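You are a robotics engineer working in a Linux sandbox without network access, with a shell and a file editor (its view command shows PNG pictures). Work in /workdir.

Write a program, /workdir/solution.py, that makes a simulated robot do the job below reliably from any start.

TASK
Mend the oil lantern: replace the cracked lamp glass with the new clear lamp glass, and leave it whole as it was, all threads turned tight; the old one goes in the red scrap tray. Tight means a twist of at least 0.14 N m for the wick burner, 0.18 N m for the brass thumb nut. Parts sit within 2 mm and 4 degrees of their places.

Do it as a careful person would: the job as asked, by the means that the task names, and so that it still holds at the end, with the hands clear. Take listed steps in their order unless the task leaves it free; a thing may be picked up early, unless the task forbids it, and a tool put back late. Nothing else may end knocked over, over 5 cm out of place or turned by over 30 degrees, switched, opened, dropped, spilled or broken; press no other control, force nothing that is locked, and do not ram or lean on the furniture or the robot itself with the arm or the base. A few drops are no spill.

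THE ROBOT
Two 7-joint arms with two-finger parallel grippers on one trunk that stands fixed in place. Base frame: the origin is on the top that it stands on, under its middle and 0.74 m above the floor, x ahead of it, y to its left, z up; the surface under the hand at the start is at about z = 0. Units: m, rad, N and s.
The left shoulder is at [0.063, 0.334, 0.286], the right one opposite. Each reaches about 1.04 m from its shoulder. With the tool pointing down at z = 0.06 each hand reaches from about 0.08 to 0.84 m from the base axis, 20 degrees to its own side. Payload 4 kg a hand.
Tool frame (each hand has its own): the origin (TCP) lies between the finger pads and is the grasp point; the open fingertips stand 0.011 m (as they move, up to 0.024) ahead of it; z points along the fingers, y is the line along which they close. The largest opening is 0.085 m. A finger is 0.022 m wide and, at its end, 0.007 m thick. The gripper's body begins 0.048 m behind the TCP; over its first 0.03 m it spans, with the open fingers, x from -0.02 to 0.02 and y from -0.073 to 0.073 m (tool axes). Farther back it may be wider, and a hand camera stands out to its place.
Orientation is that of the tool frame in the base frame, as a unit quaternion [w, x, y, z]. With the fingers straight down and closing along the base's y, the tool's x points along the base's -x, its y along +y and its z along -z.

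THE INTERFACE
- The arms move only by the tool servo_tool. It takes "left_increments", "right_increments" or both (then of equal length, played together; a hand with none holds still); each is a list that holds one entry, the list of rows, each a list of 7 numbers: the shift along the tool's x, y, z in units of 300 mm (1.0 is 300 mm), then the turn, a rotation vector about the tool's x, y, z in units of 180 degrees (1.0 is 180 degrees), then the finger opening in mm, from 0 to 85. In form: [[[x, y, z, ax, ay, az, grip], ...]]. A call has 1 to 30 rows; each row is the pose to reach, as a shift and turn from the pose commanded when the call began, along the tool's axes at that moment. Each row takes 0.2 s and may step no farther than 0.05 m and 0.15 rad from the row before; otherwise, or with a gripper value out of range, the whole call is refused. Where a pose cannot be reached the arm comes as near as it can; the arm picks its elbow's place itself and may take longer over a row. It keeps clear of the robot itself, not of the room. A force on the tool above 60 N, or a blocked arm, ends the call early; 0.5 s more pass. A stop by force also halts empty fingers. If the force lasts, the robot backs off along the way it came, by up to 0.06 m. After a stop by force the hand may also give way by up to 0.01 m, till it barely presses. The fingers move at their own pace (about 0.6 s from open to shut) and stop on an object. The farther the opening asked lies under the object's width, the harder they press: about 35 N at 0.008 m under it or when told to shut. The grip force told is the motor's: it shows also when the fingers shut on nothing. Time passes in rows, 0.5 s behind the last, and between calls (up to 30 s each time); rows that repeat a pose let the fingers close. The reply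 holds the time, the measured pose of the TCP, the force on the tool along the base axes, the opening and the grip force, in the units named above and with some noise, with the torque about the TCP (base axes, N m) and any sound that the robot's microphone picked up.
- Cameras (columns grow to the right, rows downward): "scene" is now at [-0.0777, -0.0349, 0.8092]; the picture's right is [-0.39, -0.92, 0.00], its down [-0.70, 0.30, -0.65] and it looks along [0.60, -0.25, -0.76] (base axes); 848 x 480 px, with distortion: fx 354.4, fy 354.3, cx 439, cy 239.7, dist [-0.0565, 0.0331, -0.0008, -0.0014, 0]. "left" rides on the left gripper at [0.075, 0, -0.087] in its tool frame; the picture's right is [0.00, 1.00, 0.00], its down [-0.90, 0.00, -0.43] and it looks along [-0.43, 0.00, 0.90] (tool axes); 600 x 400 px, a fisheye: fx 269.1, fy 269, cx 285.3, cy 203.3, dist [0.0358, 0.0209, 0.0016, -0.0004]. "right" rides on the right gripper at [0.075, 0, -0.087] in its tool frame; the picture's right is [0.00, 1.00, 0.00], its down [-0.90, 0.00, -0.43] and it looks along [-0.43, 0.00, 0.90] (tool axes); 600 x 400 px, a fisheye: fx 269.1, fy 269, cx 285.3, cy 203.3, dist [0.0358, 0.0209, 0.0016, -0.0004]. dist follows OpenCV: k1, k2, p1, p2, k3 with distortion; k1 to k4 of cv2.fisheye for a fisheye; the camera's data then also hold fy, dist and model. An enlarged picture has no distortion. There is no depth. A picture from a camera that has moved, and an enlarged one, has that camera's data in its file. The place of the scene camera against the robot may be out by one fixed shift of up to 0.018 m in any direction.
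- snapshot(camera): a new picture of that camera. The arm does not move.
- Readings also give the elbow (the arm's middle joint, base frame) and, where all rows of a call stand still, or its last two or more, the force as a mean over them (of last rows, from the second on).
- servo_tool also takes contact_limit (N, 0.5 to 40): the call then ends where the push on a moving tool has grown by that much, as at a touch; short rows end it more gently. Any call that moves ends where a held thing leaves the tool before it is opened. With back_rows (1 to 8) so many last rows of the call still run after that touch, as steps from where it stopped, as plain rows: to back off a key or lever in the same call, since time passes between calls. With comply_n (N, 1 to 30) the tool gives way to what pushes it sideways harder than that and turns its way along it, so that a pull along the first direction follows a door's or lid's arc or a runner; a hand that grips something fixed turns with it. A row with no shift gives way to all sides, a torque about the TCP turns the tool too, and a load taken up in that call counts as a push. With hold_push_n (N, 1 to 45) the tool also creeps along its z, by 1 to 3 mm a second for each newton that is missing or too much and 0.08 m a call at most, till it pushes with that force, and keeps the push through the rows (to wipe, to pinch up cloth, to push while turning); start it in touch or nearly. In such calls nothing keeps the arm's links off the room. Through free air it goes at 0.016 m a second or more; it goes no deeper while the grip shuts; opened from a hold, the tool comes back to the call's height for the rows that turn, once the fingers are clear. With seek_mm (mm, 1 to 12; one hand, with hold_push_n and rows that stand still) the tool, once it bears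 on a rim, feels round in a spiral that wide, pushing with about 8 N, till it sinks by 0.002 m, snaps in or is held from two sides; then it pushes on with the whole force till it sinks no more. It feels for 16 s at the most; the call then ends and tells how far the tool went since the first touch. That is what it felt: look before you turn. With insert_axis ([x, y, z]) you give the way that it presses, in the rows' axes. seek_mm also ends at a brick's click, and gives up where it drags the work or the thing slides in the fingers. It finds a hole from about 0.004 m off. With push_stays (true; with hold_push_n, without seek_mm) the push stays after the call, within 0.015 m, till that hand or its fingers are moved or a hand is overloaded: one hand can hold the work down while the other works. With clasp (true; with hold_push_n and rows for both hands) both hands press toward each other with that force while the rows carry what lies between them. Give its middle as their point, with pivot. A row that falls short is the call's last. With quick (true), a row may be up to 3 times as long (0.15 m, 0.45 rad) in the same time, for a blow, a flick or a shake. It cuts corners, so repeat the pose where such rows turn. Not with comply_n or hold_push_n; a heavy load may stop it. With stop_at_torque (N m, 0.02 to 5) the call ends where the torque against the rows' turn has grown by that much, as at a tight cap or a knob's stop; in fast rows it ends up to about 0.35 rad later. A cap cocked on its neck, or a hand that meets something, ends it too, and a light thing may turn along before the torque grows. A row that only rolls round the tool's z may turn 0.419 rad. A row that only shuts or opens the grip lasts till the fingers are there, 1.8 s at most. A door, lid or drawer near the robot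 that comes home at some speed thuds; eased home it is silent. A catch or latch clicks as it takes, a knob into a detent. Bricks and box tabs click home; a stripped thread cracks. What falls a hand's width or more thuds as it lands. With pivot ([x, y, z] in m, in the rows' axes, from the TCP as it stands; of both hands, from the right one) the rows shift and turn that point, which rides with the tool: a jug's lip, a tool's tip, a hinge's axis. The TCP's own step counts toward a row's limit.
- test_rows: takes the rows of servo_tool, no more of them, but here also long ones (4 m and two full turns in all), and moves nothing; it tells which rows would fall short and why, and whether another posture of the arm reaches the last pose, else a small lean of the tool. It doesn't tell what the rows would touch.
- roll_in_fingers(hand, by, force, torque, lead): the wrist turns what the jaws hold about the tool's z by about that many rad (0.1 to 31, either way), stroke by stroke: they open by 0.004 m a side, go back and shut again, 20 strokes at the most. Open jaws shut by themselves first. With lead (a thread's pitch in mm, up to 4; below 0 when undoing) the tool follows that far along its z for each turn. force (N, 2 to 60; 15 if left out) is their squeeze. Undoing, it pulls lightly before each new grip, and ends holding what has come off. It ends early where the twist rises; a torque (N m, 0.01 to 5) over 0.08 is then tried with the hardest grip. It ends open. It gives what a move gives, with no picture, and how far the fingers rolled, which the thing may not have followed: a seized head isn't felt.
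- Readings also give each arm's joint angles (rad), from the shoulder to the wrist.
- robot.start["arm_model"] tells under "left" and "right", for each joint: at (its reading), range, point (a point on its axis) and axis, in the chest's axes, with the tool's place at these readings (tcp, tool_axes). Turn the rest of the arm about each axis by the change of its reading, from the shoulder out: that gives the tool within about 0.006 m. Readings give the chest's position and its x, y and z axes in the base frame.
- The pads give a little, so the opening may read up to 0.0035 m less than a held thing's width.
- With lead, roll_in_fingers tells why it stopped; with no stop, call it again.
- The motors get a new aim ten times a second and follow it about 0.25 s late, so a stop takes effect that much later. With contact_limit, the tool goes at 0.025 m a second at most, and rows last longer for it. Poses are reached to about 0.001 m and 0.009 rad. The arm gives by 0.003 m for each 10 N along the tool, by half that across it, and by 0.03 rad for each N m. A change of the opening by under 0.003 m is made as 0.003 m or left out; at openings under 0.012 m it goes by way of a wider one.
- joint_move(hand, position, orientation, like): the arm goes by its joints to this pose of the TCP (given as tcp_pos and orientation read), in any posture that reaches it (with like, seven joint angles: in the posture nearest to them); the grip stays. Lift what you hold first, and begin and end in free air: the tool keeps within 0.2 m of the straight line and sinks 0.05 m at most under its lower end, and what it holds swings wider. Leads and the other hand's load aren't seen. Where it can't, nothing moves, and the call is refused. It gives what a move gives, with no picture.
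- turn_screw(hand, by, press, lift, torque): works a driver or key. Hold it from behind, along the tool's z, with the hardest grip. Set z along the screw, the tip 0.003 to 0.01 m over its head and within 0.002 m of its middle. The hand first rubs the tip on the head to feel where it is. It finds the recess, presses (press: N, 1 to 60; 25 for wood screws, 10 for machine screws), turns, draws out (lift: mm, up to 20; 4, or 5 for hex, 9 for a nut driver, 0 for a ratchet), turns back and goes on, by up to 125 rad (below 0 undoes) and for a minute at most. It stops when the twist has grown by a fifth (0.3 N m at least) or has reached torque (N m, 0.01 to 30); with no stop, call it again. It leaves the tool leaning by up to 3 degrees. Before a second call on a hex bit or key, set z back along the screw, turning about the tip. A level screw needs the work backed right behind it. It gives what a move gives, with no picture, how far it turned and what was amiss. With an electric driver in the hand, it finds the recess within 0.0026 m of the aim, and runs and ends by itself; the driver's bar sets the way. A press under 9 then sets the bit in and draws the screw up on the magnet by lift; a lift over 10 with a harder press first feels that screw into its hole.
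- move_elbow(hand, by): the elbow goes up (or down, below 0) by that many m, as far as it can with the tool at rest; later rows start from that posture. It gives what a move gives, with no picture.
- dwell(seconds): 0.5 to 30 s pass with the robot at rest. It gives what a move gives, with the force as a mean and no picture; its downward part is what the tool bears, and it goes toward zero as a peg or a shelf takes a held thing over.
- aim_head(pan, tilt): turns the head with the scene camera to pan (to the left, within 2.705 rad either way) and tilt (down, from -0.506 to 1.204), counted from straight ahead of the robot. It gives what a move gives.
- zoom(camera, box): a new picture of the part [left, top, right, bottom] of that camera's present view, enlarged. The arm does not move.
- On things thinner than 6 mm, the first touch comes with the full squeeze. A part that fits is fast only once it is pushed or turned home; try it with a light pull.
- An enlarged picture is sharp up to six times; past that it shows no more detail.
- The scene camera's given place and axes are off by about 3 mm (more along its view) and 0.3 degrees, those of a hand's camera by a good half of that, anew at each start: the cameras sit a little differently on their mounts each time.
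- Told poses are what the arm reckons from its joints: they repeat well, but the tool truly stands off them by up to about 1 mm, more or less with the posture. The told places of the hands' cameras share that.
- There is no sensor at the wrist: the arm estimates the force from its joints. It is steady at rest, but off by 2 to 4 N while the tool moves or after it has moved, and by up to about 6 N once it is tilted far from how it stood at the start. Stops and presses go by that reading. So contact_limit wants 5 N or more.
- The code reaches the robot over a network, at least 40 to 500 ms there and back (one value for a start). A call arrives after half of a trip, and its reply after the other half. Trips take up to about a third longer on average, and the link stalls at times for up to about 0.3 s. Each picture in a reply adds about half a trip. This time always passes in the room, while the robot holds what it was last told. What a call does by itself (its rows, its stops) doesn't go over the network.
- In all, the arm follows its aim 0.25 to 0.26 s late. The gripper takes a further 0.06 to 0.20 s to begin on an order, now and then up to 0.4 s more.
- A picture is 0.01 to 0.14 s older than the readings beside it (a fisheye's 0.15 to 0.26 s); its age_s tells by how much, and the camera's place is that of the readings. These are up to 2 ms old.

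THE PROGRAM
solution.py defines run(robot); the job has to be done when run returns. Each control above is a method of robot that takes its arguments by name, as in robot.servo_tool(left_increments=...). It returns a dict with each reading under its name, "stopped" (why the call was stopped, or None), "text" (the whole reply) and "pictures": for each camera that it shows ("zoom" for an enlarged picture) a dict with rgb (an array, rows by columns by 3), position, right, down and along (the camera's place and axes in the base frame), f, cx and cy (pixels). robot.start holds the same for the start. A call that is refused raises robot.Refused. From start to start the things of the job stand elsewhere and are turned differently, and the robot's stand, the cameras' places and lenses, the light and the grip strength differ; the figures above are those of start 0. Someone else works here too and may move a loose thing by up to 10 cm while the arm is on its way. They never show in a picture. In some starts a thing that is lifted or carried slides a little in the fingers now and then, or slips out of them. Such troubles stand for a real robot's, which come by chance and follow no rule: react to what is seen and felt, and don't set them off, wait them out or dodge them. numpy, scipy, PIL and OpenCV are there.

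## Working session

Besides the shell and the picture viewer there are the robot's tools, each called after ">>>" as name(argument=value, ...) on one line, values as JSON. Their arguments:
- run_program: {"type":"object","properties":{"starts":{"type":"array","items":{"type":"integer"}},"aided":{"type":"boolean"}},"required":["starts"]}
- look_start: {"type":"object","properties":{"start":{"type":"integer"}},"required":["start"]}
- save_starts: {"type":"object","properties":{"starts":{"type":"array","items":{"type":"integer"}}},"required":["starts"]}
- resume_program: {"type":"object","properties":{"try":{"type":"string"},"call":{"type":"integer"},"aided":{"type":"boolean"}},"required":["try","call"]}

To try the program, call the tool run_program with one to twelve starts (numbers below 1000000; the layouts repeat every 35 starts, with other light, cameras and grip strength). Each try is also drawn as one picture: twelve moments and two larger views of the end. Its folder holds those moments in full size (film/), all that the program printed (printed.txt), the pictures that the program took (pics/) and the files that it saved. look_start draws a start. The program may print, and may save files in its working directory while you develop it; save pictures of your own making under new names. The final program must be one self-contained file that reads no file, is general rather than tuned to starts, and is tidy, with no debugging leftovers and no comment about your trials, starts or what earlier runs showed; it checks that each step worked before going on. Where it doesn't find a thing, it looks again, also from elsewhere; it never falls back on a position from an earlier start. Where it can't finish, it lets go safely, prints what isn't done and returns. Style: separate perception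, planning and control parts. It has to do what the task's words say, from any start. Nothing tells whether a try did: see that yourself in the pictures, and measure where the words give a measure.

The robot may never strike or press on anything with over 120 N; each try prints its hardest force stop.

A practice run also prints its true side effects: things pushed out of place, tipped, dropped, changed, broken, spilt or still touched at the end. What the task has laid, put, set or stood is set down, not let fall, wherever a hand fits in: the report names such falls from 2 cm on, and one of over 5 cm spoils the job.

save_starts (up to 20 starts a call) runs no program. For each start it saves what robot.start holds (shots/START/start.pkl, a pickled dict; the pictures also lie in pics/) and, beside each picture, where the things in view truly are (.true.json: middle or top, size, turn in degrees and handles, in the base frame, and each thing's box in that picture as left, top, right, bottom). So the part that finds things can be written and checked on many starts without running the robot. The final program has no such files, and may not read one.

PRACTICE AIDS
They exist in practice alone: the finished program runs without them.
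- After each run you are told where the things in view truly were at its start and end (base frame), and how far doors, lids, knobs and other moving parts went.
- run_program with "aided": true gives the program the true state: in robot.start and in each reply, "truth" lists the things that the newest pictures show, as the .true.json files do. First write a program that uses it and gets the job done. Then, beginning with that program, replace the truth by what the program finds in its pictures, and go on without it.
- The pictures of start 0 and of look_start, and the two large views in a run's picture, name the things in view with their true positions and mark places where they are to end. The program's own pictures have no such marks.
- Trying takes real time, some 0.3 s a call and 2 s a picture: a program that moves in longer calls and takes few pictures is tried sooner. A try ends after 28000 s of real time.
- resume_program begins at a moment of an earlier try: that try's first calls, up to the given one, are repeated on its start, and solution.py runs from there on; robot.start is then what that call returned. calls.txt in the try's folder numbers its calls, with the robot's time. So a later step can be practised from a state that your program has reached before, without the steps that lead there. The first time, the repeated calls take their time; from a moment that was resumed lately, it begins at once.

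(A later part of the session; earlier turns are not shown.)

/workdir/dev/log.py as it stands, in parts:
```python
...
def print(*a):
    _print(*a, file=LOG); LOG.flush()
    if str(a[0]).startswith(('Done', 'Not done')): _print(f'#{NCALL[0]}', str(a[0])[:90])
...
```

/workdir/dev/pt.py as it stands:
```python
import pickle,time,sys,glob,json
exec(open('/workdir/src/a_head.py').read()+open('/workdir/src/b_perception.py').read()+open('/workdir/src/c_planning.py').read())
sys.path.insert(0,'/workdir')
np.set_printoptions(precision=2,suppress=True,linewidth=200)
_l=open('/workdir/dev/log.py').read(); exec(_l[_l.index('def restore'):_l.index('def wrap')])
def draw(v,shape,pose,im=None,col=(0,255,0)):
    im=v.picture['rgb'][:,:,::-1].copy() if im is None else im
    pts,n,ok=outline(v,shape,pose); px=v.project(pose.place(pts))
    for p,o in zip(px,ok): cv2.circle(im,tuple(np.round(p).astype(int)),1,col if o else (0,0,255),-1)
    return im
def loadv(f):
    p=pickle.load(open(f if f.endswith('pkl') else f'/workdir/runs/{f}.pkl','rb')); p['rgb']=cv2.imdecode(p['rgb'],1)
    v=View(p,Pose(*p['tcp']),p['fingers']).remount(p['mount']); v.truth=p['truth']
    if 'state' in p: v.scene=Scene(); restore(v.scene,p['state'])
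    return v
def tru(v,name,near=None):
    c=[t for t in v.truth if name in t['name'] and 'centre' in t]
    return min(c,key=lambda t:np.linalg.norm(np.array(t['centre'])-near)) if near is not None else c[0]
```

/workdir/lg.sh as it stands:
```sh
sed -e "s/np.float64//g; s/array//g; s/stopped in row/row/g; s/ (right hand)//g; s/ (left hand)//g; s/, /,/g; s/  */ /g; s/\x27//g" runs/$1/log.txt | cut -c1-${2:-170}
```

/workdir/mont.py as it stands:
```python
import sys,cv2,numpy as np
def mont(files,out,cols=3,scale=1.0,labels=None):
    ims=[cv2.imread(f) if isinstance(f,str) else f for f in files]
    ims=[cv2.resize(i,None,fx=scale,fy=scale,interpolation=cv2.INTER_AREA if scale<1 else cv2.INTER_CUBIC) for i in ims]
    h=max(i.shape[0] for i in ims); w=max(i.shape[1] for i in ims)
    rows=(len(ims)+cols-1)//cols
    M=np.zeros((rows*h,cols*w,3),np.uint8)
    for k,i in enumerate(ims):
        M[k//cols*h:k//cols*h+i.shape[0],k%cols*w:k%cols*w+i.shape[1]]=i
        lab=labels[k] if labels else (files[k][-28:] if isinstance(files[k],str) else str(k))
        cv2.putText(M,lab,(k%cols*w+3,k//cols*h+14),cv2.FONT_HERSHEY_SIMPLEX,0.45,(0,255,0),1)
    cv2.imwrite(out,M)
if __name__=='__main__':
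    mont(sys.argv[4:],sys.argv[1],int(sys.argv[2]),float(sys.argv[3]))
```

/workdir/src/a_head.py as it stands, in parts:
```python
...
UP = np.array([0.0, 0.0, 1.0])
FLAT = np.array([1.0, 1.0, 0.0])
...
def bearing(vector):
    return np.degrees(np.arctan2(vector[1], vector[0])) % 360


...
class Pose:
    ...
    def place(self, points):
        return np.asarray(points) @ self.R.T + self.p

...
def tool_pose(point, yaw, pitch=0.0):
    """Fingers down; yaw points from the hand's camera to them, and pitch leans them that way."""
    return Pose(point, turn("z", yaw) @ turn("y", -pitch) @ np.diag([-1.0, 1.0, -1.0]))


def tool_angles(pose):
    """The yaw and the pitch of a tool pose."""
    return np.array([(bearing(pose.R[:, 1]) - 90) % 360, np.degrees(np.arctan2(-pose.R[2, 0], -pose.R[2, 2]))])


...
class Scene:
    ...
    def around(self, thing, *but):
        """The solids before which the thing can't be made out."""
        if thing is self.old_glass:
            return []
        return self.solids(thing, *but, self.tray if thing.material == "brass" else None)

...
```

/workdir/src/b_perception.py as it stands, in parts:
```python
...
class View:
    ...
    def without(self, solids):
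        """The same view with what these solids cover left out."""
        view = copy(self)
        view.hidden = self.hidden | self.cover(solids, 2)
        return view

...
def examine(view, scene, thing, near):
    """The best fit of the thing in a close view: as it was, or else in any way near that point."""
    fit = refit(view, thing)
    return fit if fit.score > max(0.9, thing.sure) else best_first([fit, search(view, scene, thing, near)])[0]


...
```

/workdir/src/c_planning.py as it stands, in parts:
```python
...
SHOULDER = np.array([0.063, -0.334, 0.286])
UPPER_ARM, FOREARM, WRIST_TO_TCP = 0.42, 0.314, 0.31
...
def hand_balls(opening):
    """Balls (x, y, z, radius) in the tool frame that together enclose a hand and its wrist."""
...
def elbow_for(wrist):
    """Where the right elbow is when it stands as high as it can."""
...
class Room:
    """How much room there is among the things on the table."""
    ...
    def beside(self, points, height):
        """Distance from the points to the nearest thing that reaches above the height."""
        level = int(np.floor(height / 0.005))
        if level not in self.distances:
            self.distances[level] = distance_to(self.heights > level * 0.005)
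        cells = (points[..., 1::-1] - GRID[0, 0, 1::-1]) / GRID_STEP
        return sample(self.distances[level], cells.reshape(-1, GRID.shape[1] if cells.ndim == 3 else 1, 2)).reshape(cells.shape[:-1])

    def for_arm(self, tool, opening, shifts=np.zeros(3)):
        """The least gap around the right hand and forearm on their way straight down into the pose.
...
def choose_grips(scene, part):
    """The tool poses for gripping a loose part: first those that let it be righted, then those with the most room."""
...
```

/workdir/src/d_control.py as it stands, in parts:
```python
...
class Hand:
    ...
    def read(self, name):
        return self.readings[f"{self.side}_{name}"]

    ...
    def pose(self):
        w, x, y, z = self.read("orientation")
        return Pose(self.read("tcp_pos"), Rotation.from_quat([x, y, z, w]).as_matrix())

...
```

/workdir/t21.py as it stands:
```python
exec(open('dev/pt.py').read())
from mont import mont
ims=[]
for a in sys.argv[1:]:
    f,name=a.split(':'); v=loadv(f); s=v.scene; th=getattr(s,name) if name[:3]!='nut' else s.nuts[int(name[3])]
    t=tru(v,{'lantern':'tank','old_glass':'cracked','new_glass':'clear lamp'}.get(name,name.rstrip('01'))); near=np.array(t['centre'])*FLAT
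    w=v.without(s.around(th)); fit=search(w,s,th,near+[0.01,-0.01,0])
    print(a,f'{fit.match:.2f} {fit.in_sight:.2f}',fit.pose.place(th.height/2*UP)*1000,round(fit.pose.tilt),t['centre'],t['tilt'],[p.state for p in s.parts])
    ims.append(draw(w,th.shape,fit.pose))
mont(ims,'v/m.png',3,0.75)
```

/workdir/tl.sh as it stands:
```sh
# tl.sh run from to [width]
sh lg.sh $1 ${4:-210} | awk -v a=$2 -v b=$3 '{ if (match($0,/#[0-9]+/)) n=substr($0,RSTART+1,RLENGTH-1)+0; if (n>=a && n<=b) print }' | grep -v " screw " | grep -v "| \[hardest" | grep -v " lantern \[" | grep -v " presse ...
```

```bash
cd /workdir && cat > t29.py <<'EOF'
exec(open('dev/pt.py').read())
import re
rows=[]
for f in sorted(glob.glob('runs/01[6-9]*/log.txt')):
    for m in re.finditer(r'#(\d+) t\d+ release \[(.*?)\] \[(.*?)\] el ([\d.]+) \[(.*?)\]',open(f).read()):
        p=np.array(m[2].split(),float)/1000; yaw,pitch=np.array(m[3].split(),float); j=np.array(m[5].split(),float)
        t=tool_pose(p,yaw,pitch); w=t.place(-WRIST_TO_TCP*UP); e=elbow_for(w); n=(w-SHOULDER)*FLAT; n/=np.linalg.norm(n); fa=w-e
        af=np.degrees(np.arctan2(fa@n,-fa[2])); at=np.degrees(np.arctan2(t.R[:,2]@n,-t.R[2,2])); out=np.degrees(np.arcsin(t.R[:,2]@np.cross(UP,n)))
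        rows.append((round(af-at),round(out),f[5:-8],m[1],(p*1000).round()[:2],round(yaw),round(pitch),'el',round(float(m[4]),2),'ideal',e[2].round(2),j))
for r in sorted(rows,key=lambda r:r[0]): print(*r)
EOF
python3 t29.py | cut -c1-150; python3 - <<'EOF'
import pickle
s=pickle.load(open('/workdir/shots/0/start.pkl','rb'))
print([j['range'] for j in s['arm_model']['right']['joints']] if 'joints' in s['arm_model']['right'] else s['arm_model']['right'])
EOF
```

```text
-50 -5 019_start53 61 [ 469. -132.] 203 -46 el 0.36 ideal 0.62 [-0.3  1.4 -1.5  2.5 -0.8 -1.6  1.3]
-48 -29 017_start33 461 [ 473. -160.] 180 -45 el 0.54 ideal 0.55 [ 1.   0.9  0.4  2.5 -0.3 -0.8 -0.5]
-45 -9 017_start33 285 [ 470. -105.] 202 -45 el 0.62 ideal 0.62 [ 0.8  0.7  0.3  2.5 -0.  -0.8 -0.2]
-43 2 017_start29 315 [ 525. -160.] 202 -46 el 0.62 ideal 0.62 [ 0.2  0.7 -0.1  2.4 -0.  -0.7  0.1]
-30 -28 018_start45 380 [ 501. -135.] 180 -45 el 0.55 ideal 0.62 [ 1.4  0.9  1.   2.4  0.3 -0.5 -1.1]
-25 -24 017_start28 541 [ 470. -136.] 180 -37 el 0.54 ideal 0.6 [ 1.3  0.9  0.9  2.4  0.5 -0.5 -1.3]
-23 -24 017_start33 511 [ 477. -124.] 180 -37 el 0.57 ideal 0.6 [ 1.2  0.8  0.7  2.3  0.  -0.4 -0.9]
-21 -23 017_start28 394 [ 488. -120.] 180 -36 el 0.58 ideal 0.6 [ 1.1  0.8  0.5  2.3 -0.2 -0.3 -0.6]
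9 -36 019_start56 117 [ 391. -230.] 135 -36 el 0.57 ideal 0.6 [ 1.4  0.8  0.7  2.3  0.7  0.2 -2.3]
23 13 017_start27 398 [ 455. -132.] 90 13 el 0.61 ideal 0.61 [ 0.3  0.7  0.   2.  -0.5  0.5 -1.4]
23 -6 019_start56 89 [ 400. -267.] 270 6 el 0.62 ideal 0.63 [-0.   0.7 -0.4  2.2  0.8  0.5  0.6]
27 0 017_start29 654 [ 454. -214.] 202 -1 el 0.61 ideal 0.62 [ 0.4  0.7  0.2  2.  -0.3  0.5  0.4]
27 0 017_start29 732 [ 455. -214.] 202 -1 el 0.61 ideal 0.62 [ 0.4  0.7  0.2  2.  -0.3  0.5  0.4]
28 0 017_start29 484 [ 454. -214.] 203 0 el 0.61 ideal 0.61 [ 0.5  0.7  0.3  2.  -0.4  0.5  0.5]
28 0 017_start29 509 [ 455. -214.] 203 0 el 0.61 ideal 0.61 [ 0.5  0.7  0.3  2.  -0.3  0.5  0.4]
28 0 017_start29 533 [ 454. -215.] 202 0 el 0.61 ideal 0.61 [ 0.5  0.7  0.3  2.  -0.3  0.5  0.4]
28 0 017_start29 558 [ 455. -214.] 203 0 el 0.61 ideal 0.61 [ 0.4  0.7  0.2  2.  -0.3  0.5  0.4]
28 0 017_start29 582 [ 454. -214.] 203 0 el 0.61 ideal 0.62 [ 0.5  0.7  0.2  2.  -0.3  0.5  0.4]
28 0 017_start29 606 [ 454. -214.] 202 0 el 0.61 ideal 0.61 [ 0.4  0.7  0.2  2.  -0.3  0.5  0.4]
28 0 017_start29 630 [ 455. -214.] 202 0 el 0.61 ideal 0.62 [ 0.4  0.7  0.2  2.  -0.3  0.5  0.4]
28 0 017_start29 705 [ 455. -214.] 202 0 el 0.61 ideal 0.61 [ 0.4  0.7  0.2  2.  -0.3  0.5  0.4]
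28 0 017_start29 756 [ 454. -214.] 202 0 el 0.61 ideal 0.61 [ 0.4  0.7  0.2  2.  -0.3  0.5  0.4]
28 0 017_start29 780 [ 455. -214.] 202 0 el 0.61 ideal 0.61 [ 0.4  0.7  0.2  2.  -0.3  0.5  0.4]
28 0 017_start29 804 [ 454. -215.] 202 0 el 0.61 ideal 0.61 [ 0.4  0.7  0.2  2.  -0.3  0.5  0.4]
28 0 017_start29 828 [ 455. -214.] 203 0 el 0.61 ideal 0.61 [ 0.4  0.7  0.2  2.  -0.3  0.5  0.4]
28 0 017_start29 853 [ 455. -214.] 202 0 el 0.61 ideal 0.61 [ 0.4  0.7  0.2  2.  -0.3  0.5  0.4]
28 0 017_start29 878 [ 455. -214.] 203 0 el 0.61 ideal 0.61 [ 0.4  0.7  0.2  2.  -0.3  0.5  0.4]
28 0 017_start29 903 [ 456. -214.] 202 0 el 0.61 ideal 0.61 [ 0.4  0.7  0.2  2.  -0.3  0.5  0.4]
28 0 017_start29 928 [ 455. -214.] 203 0 el 0.61 ideal 0.61 [ 0.4  0.7  0.2  2.  -0.3  0.5  0.4]
28 0 017_start29 952 [ 455. -214.] 202 0 el 0.61 ideal 0.61 [ 0.4  0.7  0.2  2.  -0.3  0.5  0.4]
28 0 017_start29 977 [ 455. -214.] 202 0 el 0.61 ideal 0.61 [ 0.4  0.7  0.2  2.  -0.3  0.5  0.4]
28 0 017_start29 1002 [ 455. -214.] 202 0 el 0.61 ideal 0.61 [ 0.4  0.7  0.2  2.  -0.3  0.5  0.4]
28 0 017_start29 1028 [ 455. -215.] 203 0 el 0.61 ideal 0.61 [ 0.4  0.7  0.2  2.  -0.3  0.5  0.4]
29 0 017_start29 679 [ 454. -214.] 202 0 el 0.61 ideal 0.61 [ 0.5  0.7  0.2  2.  -0.3  0.5  0.4]
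29 13 017_start30 388 [ 499. -156.] 90 14 el 0.59 ideal 0.6 [ 0.3  0.7  0.1  1.8 -0.5  0.6 -1.3]
31 0 017_start33 484 [ 456. -146.] 202 0 el 0.6 ideal 0.61 [ 0.5  0.7  0.1  1.9 -0.2  0.5  0.1]
32 0 017_start27 519 [ 461. -141.] 202 0 el 0.6 ideal 0.6 [ 0.5  0.7  0.1  1.9 -0.2  0.6  0.1]
33 0 017_start27 350 [ 455. -139.] 202 0 el 0.61 ideal 0.61 [ 0.3  0.7 -0.2  1.9  0.3  0.6 -0.3]
33 0 019_start58 160 [424. -70.] 248 0 el 0.6 ideal 0.6 [ 0.5  0.7 -0.2  1.8  0.3  0.6  0.3]
34 0 017_start28 515 [ 471. -131.] 202 0 el 0.6 ideal 0.6 [ 0.4  0.7 -0.1  1.8  0.2  0.6 -0.2]
34 0 019_start55 321 [ 457. -125.] 180 1 el 0.59 ideal 0.6 [ 0.2  0.8 -0.4  1.8  0.4  0.6 -0.8]
35 0 017_start27 219 [ 481. -134.] 202 0 el 0.59 ideal 0.6 [ 0.3  0.8 -0.3  1.8  0.3  0.6 -0.3]
35 -3 017_start27 444 [ 455. -130.] 90 -3 el 0.58 ideal 0.6 [ 0.9  0.8  0.5  1.9 -0.5  0.7 -1.6]
35 0 018_start45 355 [ 494. -162.] 270 0 el 0.58 ideal 0.6 [ 0.1  0.8 -0.5  1.8  0.5  0.7  0.7]
36 0 017_start28 349 [475. -99.] 90 0 el 0.59 ideal 0.59 [ 0.5  0.8  0.   1.8 -0.1  0.6 -2. ]
37 0 017_start28 465 [ 475. -125.] 202 0 el 0.6 ideal 0.6 [ 0.5  0.7  0.   1.8 -0.   0.6 -0. ]
40 0 017_start33 260 [497. -91.] 248 0 el 0.58 ideal 0.58 [ 0.5  0.8 -0.   1.7  0.   0.7  0.7]
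41 0 017_start29 289 [ 525. -128.] 270 0 el 0.57 ideal 0.58 [ 0.2  0.8 -0.4  1.6  0.4  0.8  0.8]
60 0 018_start47 309 [ 691. -388.] 223 0 el 0.5 ideal 0.5 [-0.2  1.  -0.2  1.1  0.2  1.1  0.7]
67 0 019_start56 280 [ 729. -358.] 225 0 el 0.46 ideal 0.47 [-0.2  1.2 -0.4  0.8  0.4  1.2  0.6]
68 -25 017_start27 548 [ 450. -133.] 90 -36 el 0.5 ideal 0.53 [ 1.1  1.   0.6  1.5 -0.1  1.1 -2.2]
69 -25 017_start27 469 [ 455. -127.] 90 -36 el 0.49 ideal 0.52 [ 1.1  1.1  0.7  1.5 -0.1  1.1 -2.1]
81 -29 017_start27 244 [ 455. -140.] 90 -45 el 0.51 ideal 0.53 [ 1.   1.   0.4  1.4  0.2  1.3 -2.4]
83 -28 017_start28 490 [ 475. -104.] 90 -45 el 0.44 ideal 0.46 [ 1.1  1.2  0.6  1.2  0.   1.4 -2.3]
85 -29 017_start27 375 [485. -97.] 90 -45 el 0.45 ideal 0.45 [ 0.9  1.2  0.3  1.1  0.3  1.4 -2.5]
96 -22 017_start30 365 [ 507. -151.] 248 45 el 0.41 ideal 0.42 [ 0.5  1.3 -0.4  0.9  0.7  1.7  0.3]
101 -1 017_start30 417 [ 526. -156.] 203 36 el 0.42 ideal 0.42 [ 0.3  1.2 -0.1  0.8  0.1  1.8  0. ]
102 -1 017_start29 1077 [ 517. -168.] 203 39 el 0.42 ideal 0.42 [0.4 1.2 0.  0.8 0.  1.8 0. ]
102 -20 019_start55 348 [ 485. -121.] 248 45 el 0.46 ideal 0.46 [ 0.6  1.2 -0.2  0.9  0.5  1.8  0.3]
{'at': [1.80572, -0.55589, 1.01177, 1.69751, 0.47054, 1.74114, 2.35497], 'range': [[-3.05433, 3.05433], [-2.19911, 2.19911], [-3.05433, 3.05433], [0.03491, 2.53073], [-3.05433, 3.05433], [-2.04204, 2.04204], [-3.05433, 3.05433]], 'point': [[0.06, -0.33, -0.1283], [0.0652, -0.3287, 0.0], [0.0973, -0.4352, 0.1787], [0.1187, -0.5395, 0.3603], [0.2599, -0.3909, 0.3986], [0.3338, -0.3172, 0.4167], [0.3337, -0.3169, 0.2492]], 'axis': [[0.0, 0.0, 1.0], [-0.9725, -0.2327, 0.0], [-0.1228, 0.5132, -0.8494], [-0.6834, 0.577, 0.4474], [-0.6984, -0.6952, -0.1703], [-0.7056, 0.7086, 0.0008], [0.0, -0.0011, 1.0]], 'slides': [False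, False, False, False, False, False, False], 'tcp': [0.3337, -0.3167, 0.1072], 'tool_axes': [[-1.0, 0.0034, 0.0], [0.0034, 1.0, 0.0011], [0.0, 0.0011, -1.0]]}
```

```bash
cd /workdir && for s in 52 58 59 62; do echo "== $s"; sh tl.sh 019_start$s 126 260 200 | grep -v "survey\|truth" | awk '/DROP hood/{f=1} f' | cut -c1-170 | head -22; done
```

```text
== 52
 #179 t354 DROP hood 150 [ 433.4 -179.1 228.6]
Trouble: test drop
 #188 t364 examine nut [143 -97] t90 m0.36 s1.00 true t0 err 212.9
 #189 t364 examine nut [ 429 -136] t0 m0.87 s1.00 true t0 err 2.4
 #190 t364 examine hood [ 451 -114] t120 m0.82 s0.96 true t121 err 2.3
#190 t364 == pick up hood
 #195 t371 examine hood [ 453 -113] t120 m0.98 s0.94 true t121 err 0.3
 #196 t373 right z108.5 | [right hand out of reach,approached as far as the arm can: row 1]
 #199 t376 right z67.7 contact
Trouble: the fingers met something
#205 t386 == pick up hood
 #210 t390 examine hood [ 455 -110] t120 m1.00 s0.95 true t121 err 0.7
 #211 t392 right z108.4 | [right hand out of reach,approached as far as the arm can: row 1]
 #214 t395 right z56.4 contact
Trouble: the fingers met something
#220 t406 == pick up hood
 #225 t410 examine hood [ 460 -108] t120 m0.99 s0.96 true t121 err 0.4
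 #226 t411 right z108.3 | [right hand out of reach,approached as far as the arm can: row 1]
 #229 t414 right z68.0 contact
Trouble: the fingers met something
#235 t425 == pick up hood
 #240 t429 examine hood [ 464 -105] t120 m0.99 s1.00 true t121 err 0.8
== 58
 #130 t344 DROP hood 287 [ 345.6 -183.9 229.4]
Trouble: test drop
 #139 t356 examine hood [ 365 -198] t120 m0.73 s1.00 true t121 err 1.8
#139 t356 == pick up hood
 #144 t364 examine hood [ 366 -196] t120 m0.97 s1.00 true t121 err 0.8
 #145 t368 right z108.8 | [right hand out of reach,approached as far as the arm can: row 1]
 #150 t375 grasp [272.4 0.2] el 0.634 [ 0.3 0.6 -0.2 2.2 0.3 0.3 0.9]
 #152 t377 inhand hood [ 5.2 0 10.7] sw 120.2 y18 F 38.8 true [10.3 -0.1 8.3] 119 9.0
#152 t377 == set aside hood
 #158 t386 inhand hood [ 5.2 0 10.7] sw 120.2 y173 F 39.0 true [11.4 -0 7.6] 119 164.0
 #160 t390 right z27.4 contact
 #160 t390 release [423.9 -69.9 27.4] [247.6 0.3] el 0.5978 [ 0.5 0.7 -0.2 1.8 0.3 0.6 0.3]
#162 t393 == pick up hood
 #167 t397 examine hood [ 627 -289] t120 m0.34 s0.62 true t121 err 299.3
 #168 t397 examine hood [432 -62] t120 m0.95 s1.00 true t121 err 0.7
 #170 t402 examine hood [433 -61] t120 m0.98 s1.00 true t121 err 1.1
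 #171 t405 right z108.5 | [right hand out of reach,approached as far as the arm can: row 1]
 #176 t413 right z58.1 contact
Trouble: the fingers met something
#182 t426 == pick up hood
 #187 t432 examine hood [436 -60] t120 m0.98 s1.00 true t121 err 1.1
 #188 t435 right z109.3 | [right hand out of reach,approached as far as the arm can: row 1]
== 59
 #134 t335 DROP hood 209 [ 442.5 -110.9 228.1]
Trouble: test drop
 #143 t347 examine nut [ 458 -210] t90 m0.89 s0.78 true t90 err 0.7
 #144 t347 examine hood [ 559 -142] t120 m0.77 s1.00 true t121 err 0.9
#144 t347 == pick up nut
 #149 t356 examine nut [ 458 -210] t90 m0.80 s0.95 true t90 err 0.8
 #150 t359 right z93.1 | [right hand out of reach,approached as far as the arm can: row 1]
 #153 t362 right z79.9 row 2: the force on the tool passed its limit at 74 N (the readings are from after the
Trouble: the right arm was stopped: row 2: the force on the tool passed its limit at 74 N (the readings are from after the stop)
 #159 t374 examine nut [ 475 -215] t90 m0.93 s1.00 true t90 err 0.9
#159 t374 == pick up nut
 #163 t380 right z118.3 row 4: the force on the tool passed its limit at 60 N (the readings are from after the
Trouble: the right arm was stopped: row 4: the force on the tool passed its limit at 60 N (the readings are from after the stop)
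#168 t388 == pick up nut
 #173 t394 right z114.6 row 2: the force on the tool passed its limit at 71 N (the readings are from after the
Trouble: the right arm was stopped: row 2: the force on the tool passed its limit at 71 N (the readings are from after the stop)
#178 t403 == pick up nut
 #185 t412 right z97.6 row 2: the force on the tool passed its limit at 64 N (the readings are from after the
Trouble: the right arm was stopped: row 2: the force on the tool passed its limit at 64 N (the readings are from after the stop)
#191 t422 == pick up nut
 #197 t429 examine nut [ 476 -214] t90 m1.00 s1.00 true t90 err 0.3
 #198 t431 right z90.1 | [right hand out of reach,approached as far as the arm can: row 1]
== 62
 #126 t319 DROP hood 151 [ 609.8 -401.1 228.4]
Trouble: test drop
 #135 t330 examine hood [ 578 -389] t120 m0.38 s1.00 true t127 err 1.7
 #136 t330 examine hood [ 402 -360] t120 m0.22 s0.72 true t127 err 179.4
 #137 t330 examine hood [213 -37] t120 m0.29 s1.00 true t127 err 506.8
 #138 t330 examine hood [282 4] t120 m0.23 s1.00 true t127 err 491.1
 #142 t339 examine hood [ 577 -388] t120 m0.48 s1.00 true t127 err 1.9
 #143 t339 examine hood [ 429 -369] t120 m0.27 s0.58 true t127 err 151.4
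 #147 t345 examine hood [ 578 -390] t120 m0.40 s0.99 true t127 err 2.8
 #148 t345 examine hood [ 416 -358] t120 m0.29 s0.63 true t127 err 165.4
 #149 t345 examine hood [197 -31] t120 m0.37 s1.00 true t127 err 522.0
 #150 t345 examine hood [184 -91] t120 m0.30 s1.00 true t127 err 493.6
 #157 t360 examine hood [ 578 -386] t120 m0.32 s1.00 true t127 err 1.0
 #158 t360 examine hood [ 431 -339] t120 m0.16 s1.00 true t127 err 155.7
 #159 t360 examine hood [ 304 -253] t120 m0.43 s0.66 true t127 err 306.1
Trouble: the hood was not found
 #164 t370 examine hood [ 578 -389] t120 m0.39 s1.00 true t127 err 2.0
 #165 t370 examine hood [ 402 -352] t120 m0.25 s0.86 true t127 err 180.0
 #166 t370 examine hood [174 -88] t120 m0.30 s1.00 true t127 err 503.0
 #170 t376 examine hood [ 578 -388] t120 m0.51 s1.00 true t127 err 1.7
 #171 t376 examine hood [ 436 -370] t0 m0.31 s0.61 true t127 err 144.3
 #172 t376 examine hood [ 305 -265] t120 m0.23 s0.66 true t127 err 299.9
```

```bash
cd /workdir && cat > t26.py <<'EOF'
exec(open('dev/pt.py').read())
v=loadv('019_start59/v149'); sc=v.scene
n=[p for p in sc.nuts if p.has_fallen_over][0]
n.pose=examine(v.without(sc.around(n)),sc,n,n.middle).pose
room=Room(sc,n,None); print(n.pose.p*1000,n.pose.tilt,bearing(n.pose.R[:,2]),[(p.name,p.state,p.pose and (p.middle*1000).round()) for p in sc.parts])
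for g in choose_grips(sc,n):
    poses=(g,tool_pose(g.p,tool_angles(g)[0]))
    gaps=[[float(room.beside(p.place(b[:3]),p.place(b[:3])[2]-b[3])-b[3]) for b in hand_balls(n.grip.gape)] for p in poses]
    print(g.p*1000,tool_angles(g),'gap',room.for_arm(g,n.grip.gape),'\n   ',(np.array(gaps)*1000).round().astype(int).tolist())
EOF
python3 t26.py; sed -n '145,156p' runs/019_start59/calls.txt | cut -c1-150; python3 t21.py 019_start59/v149:nut1 019_start62/v135:hood 019_start62/v142:hood | cut -c1-100
```

```text
[ 453.67 -226.92   12.8 ] 89.99999999999999 74.92633272127637 [('thumb nut', 'loose', array([ 601., -435.,   18.])), ('thumb nut', 'loose', array([ 458., -210.,   13.])), ('hood', 'loose', array([ 559., -142.,   20.])), ('cracked glass', 'fitted', None), ('clear glass', 'loose', array([ 419., -209.,   45.]))]
[ 461.47 -197.95   27.  ] [254.93  -0.  ] gap -0.022 
    [[-11, 18, 47, 112, 82, 56, -12, -13, -17, -22, 22, 18, 15, 1], [-11, 18, 47, 112, 82, 56, -12, -13, -17, -22, 22, 18, 15, 1]]
[ 461.47 -197.95   27.  ] [74.93 -0.  ] gap -0.022 
    [[-11, 18, 47, 112, -1, 29, 22, 18, 15, 1, -12, -13, -17, -22], [-11, 18, 47, 112, -1, 29, 22, 18, 15, 1, -12, -13, -17, -22]]
145 350.7 s test_rows
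146 352.8 s servo_tool
147 353.0 s snapshot
148 355.5 s servo_tool
149 355.8 s zoom
150 358.9 s move_elbow
151 359.2 s test_rows
152 360.8 s servo_tool
153 361.9 s servo_tool
154 365.3 s servo_tool
155 371.8 s servo_tool
156 372.1 s test_rows
019_start59/v149:nut1 0.00 0.00 [ 567. -445.   18.] 0 [0.602, -0.435, 0.018] 0 ['loose', 'loose', 'l
019_start62/v135:hood 0.37 1.00 [ 578.21 -388.56   19.74] 120 [0.579, -0.387, 0.02] 127 ['loose', 'l
019_start62/v142:hood 0.48 1.00 [ 577.27 -387.87   19.66] 120 [0.579, -0.387, 0.02] 127 ['loose', 'l
```

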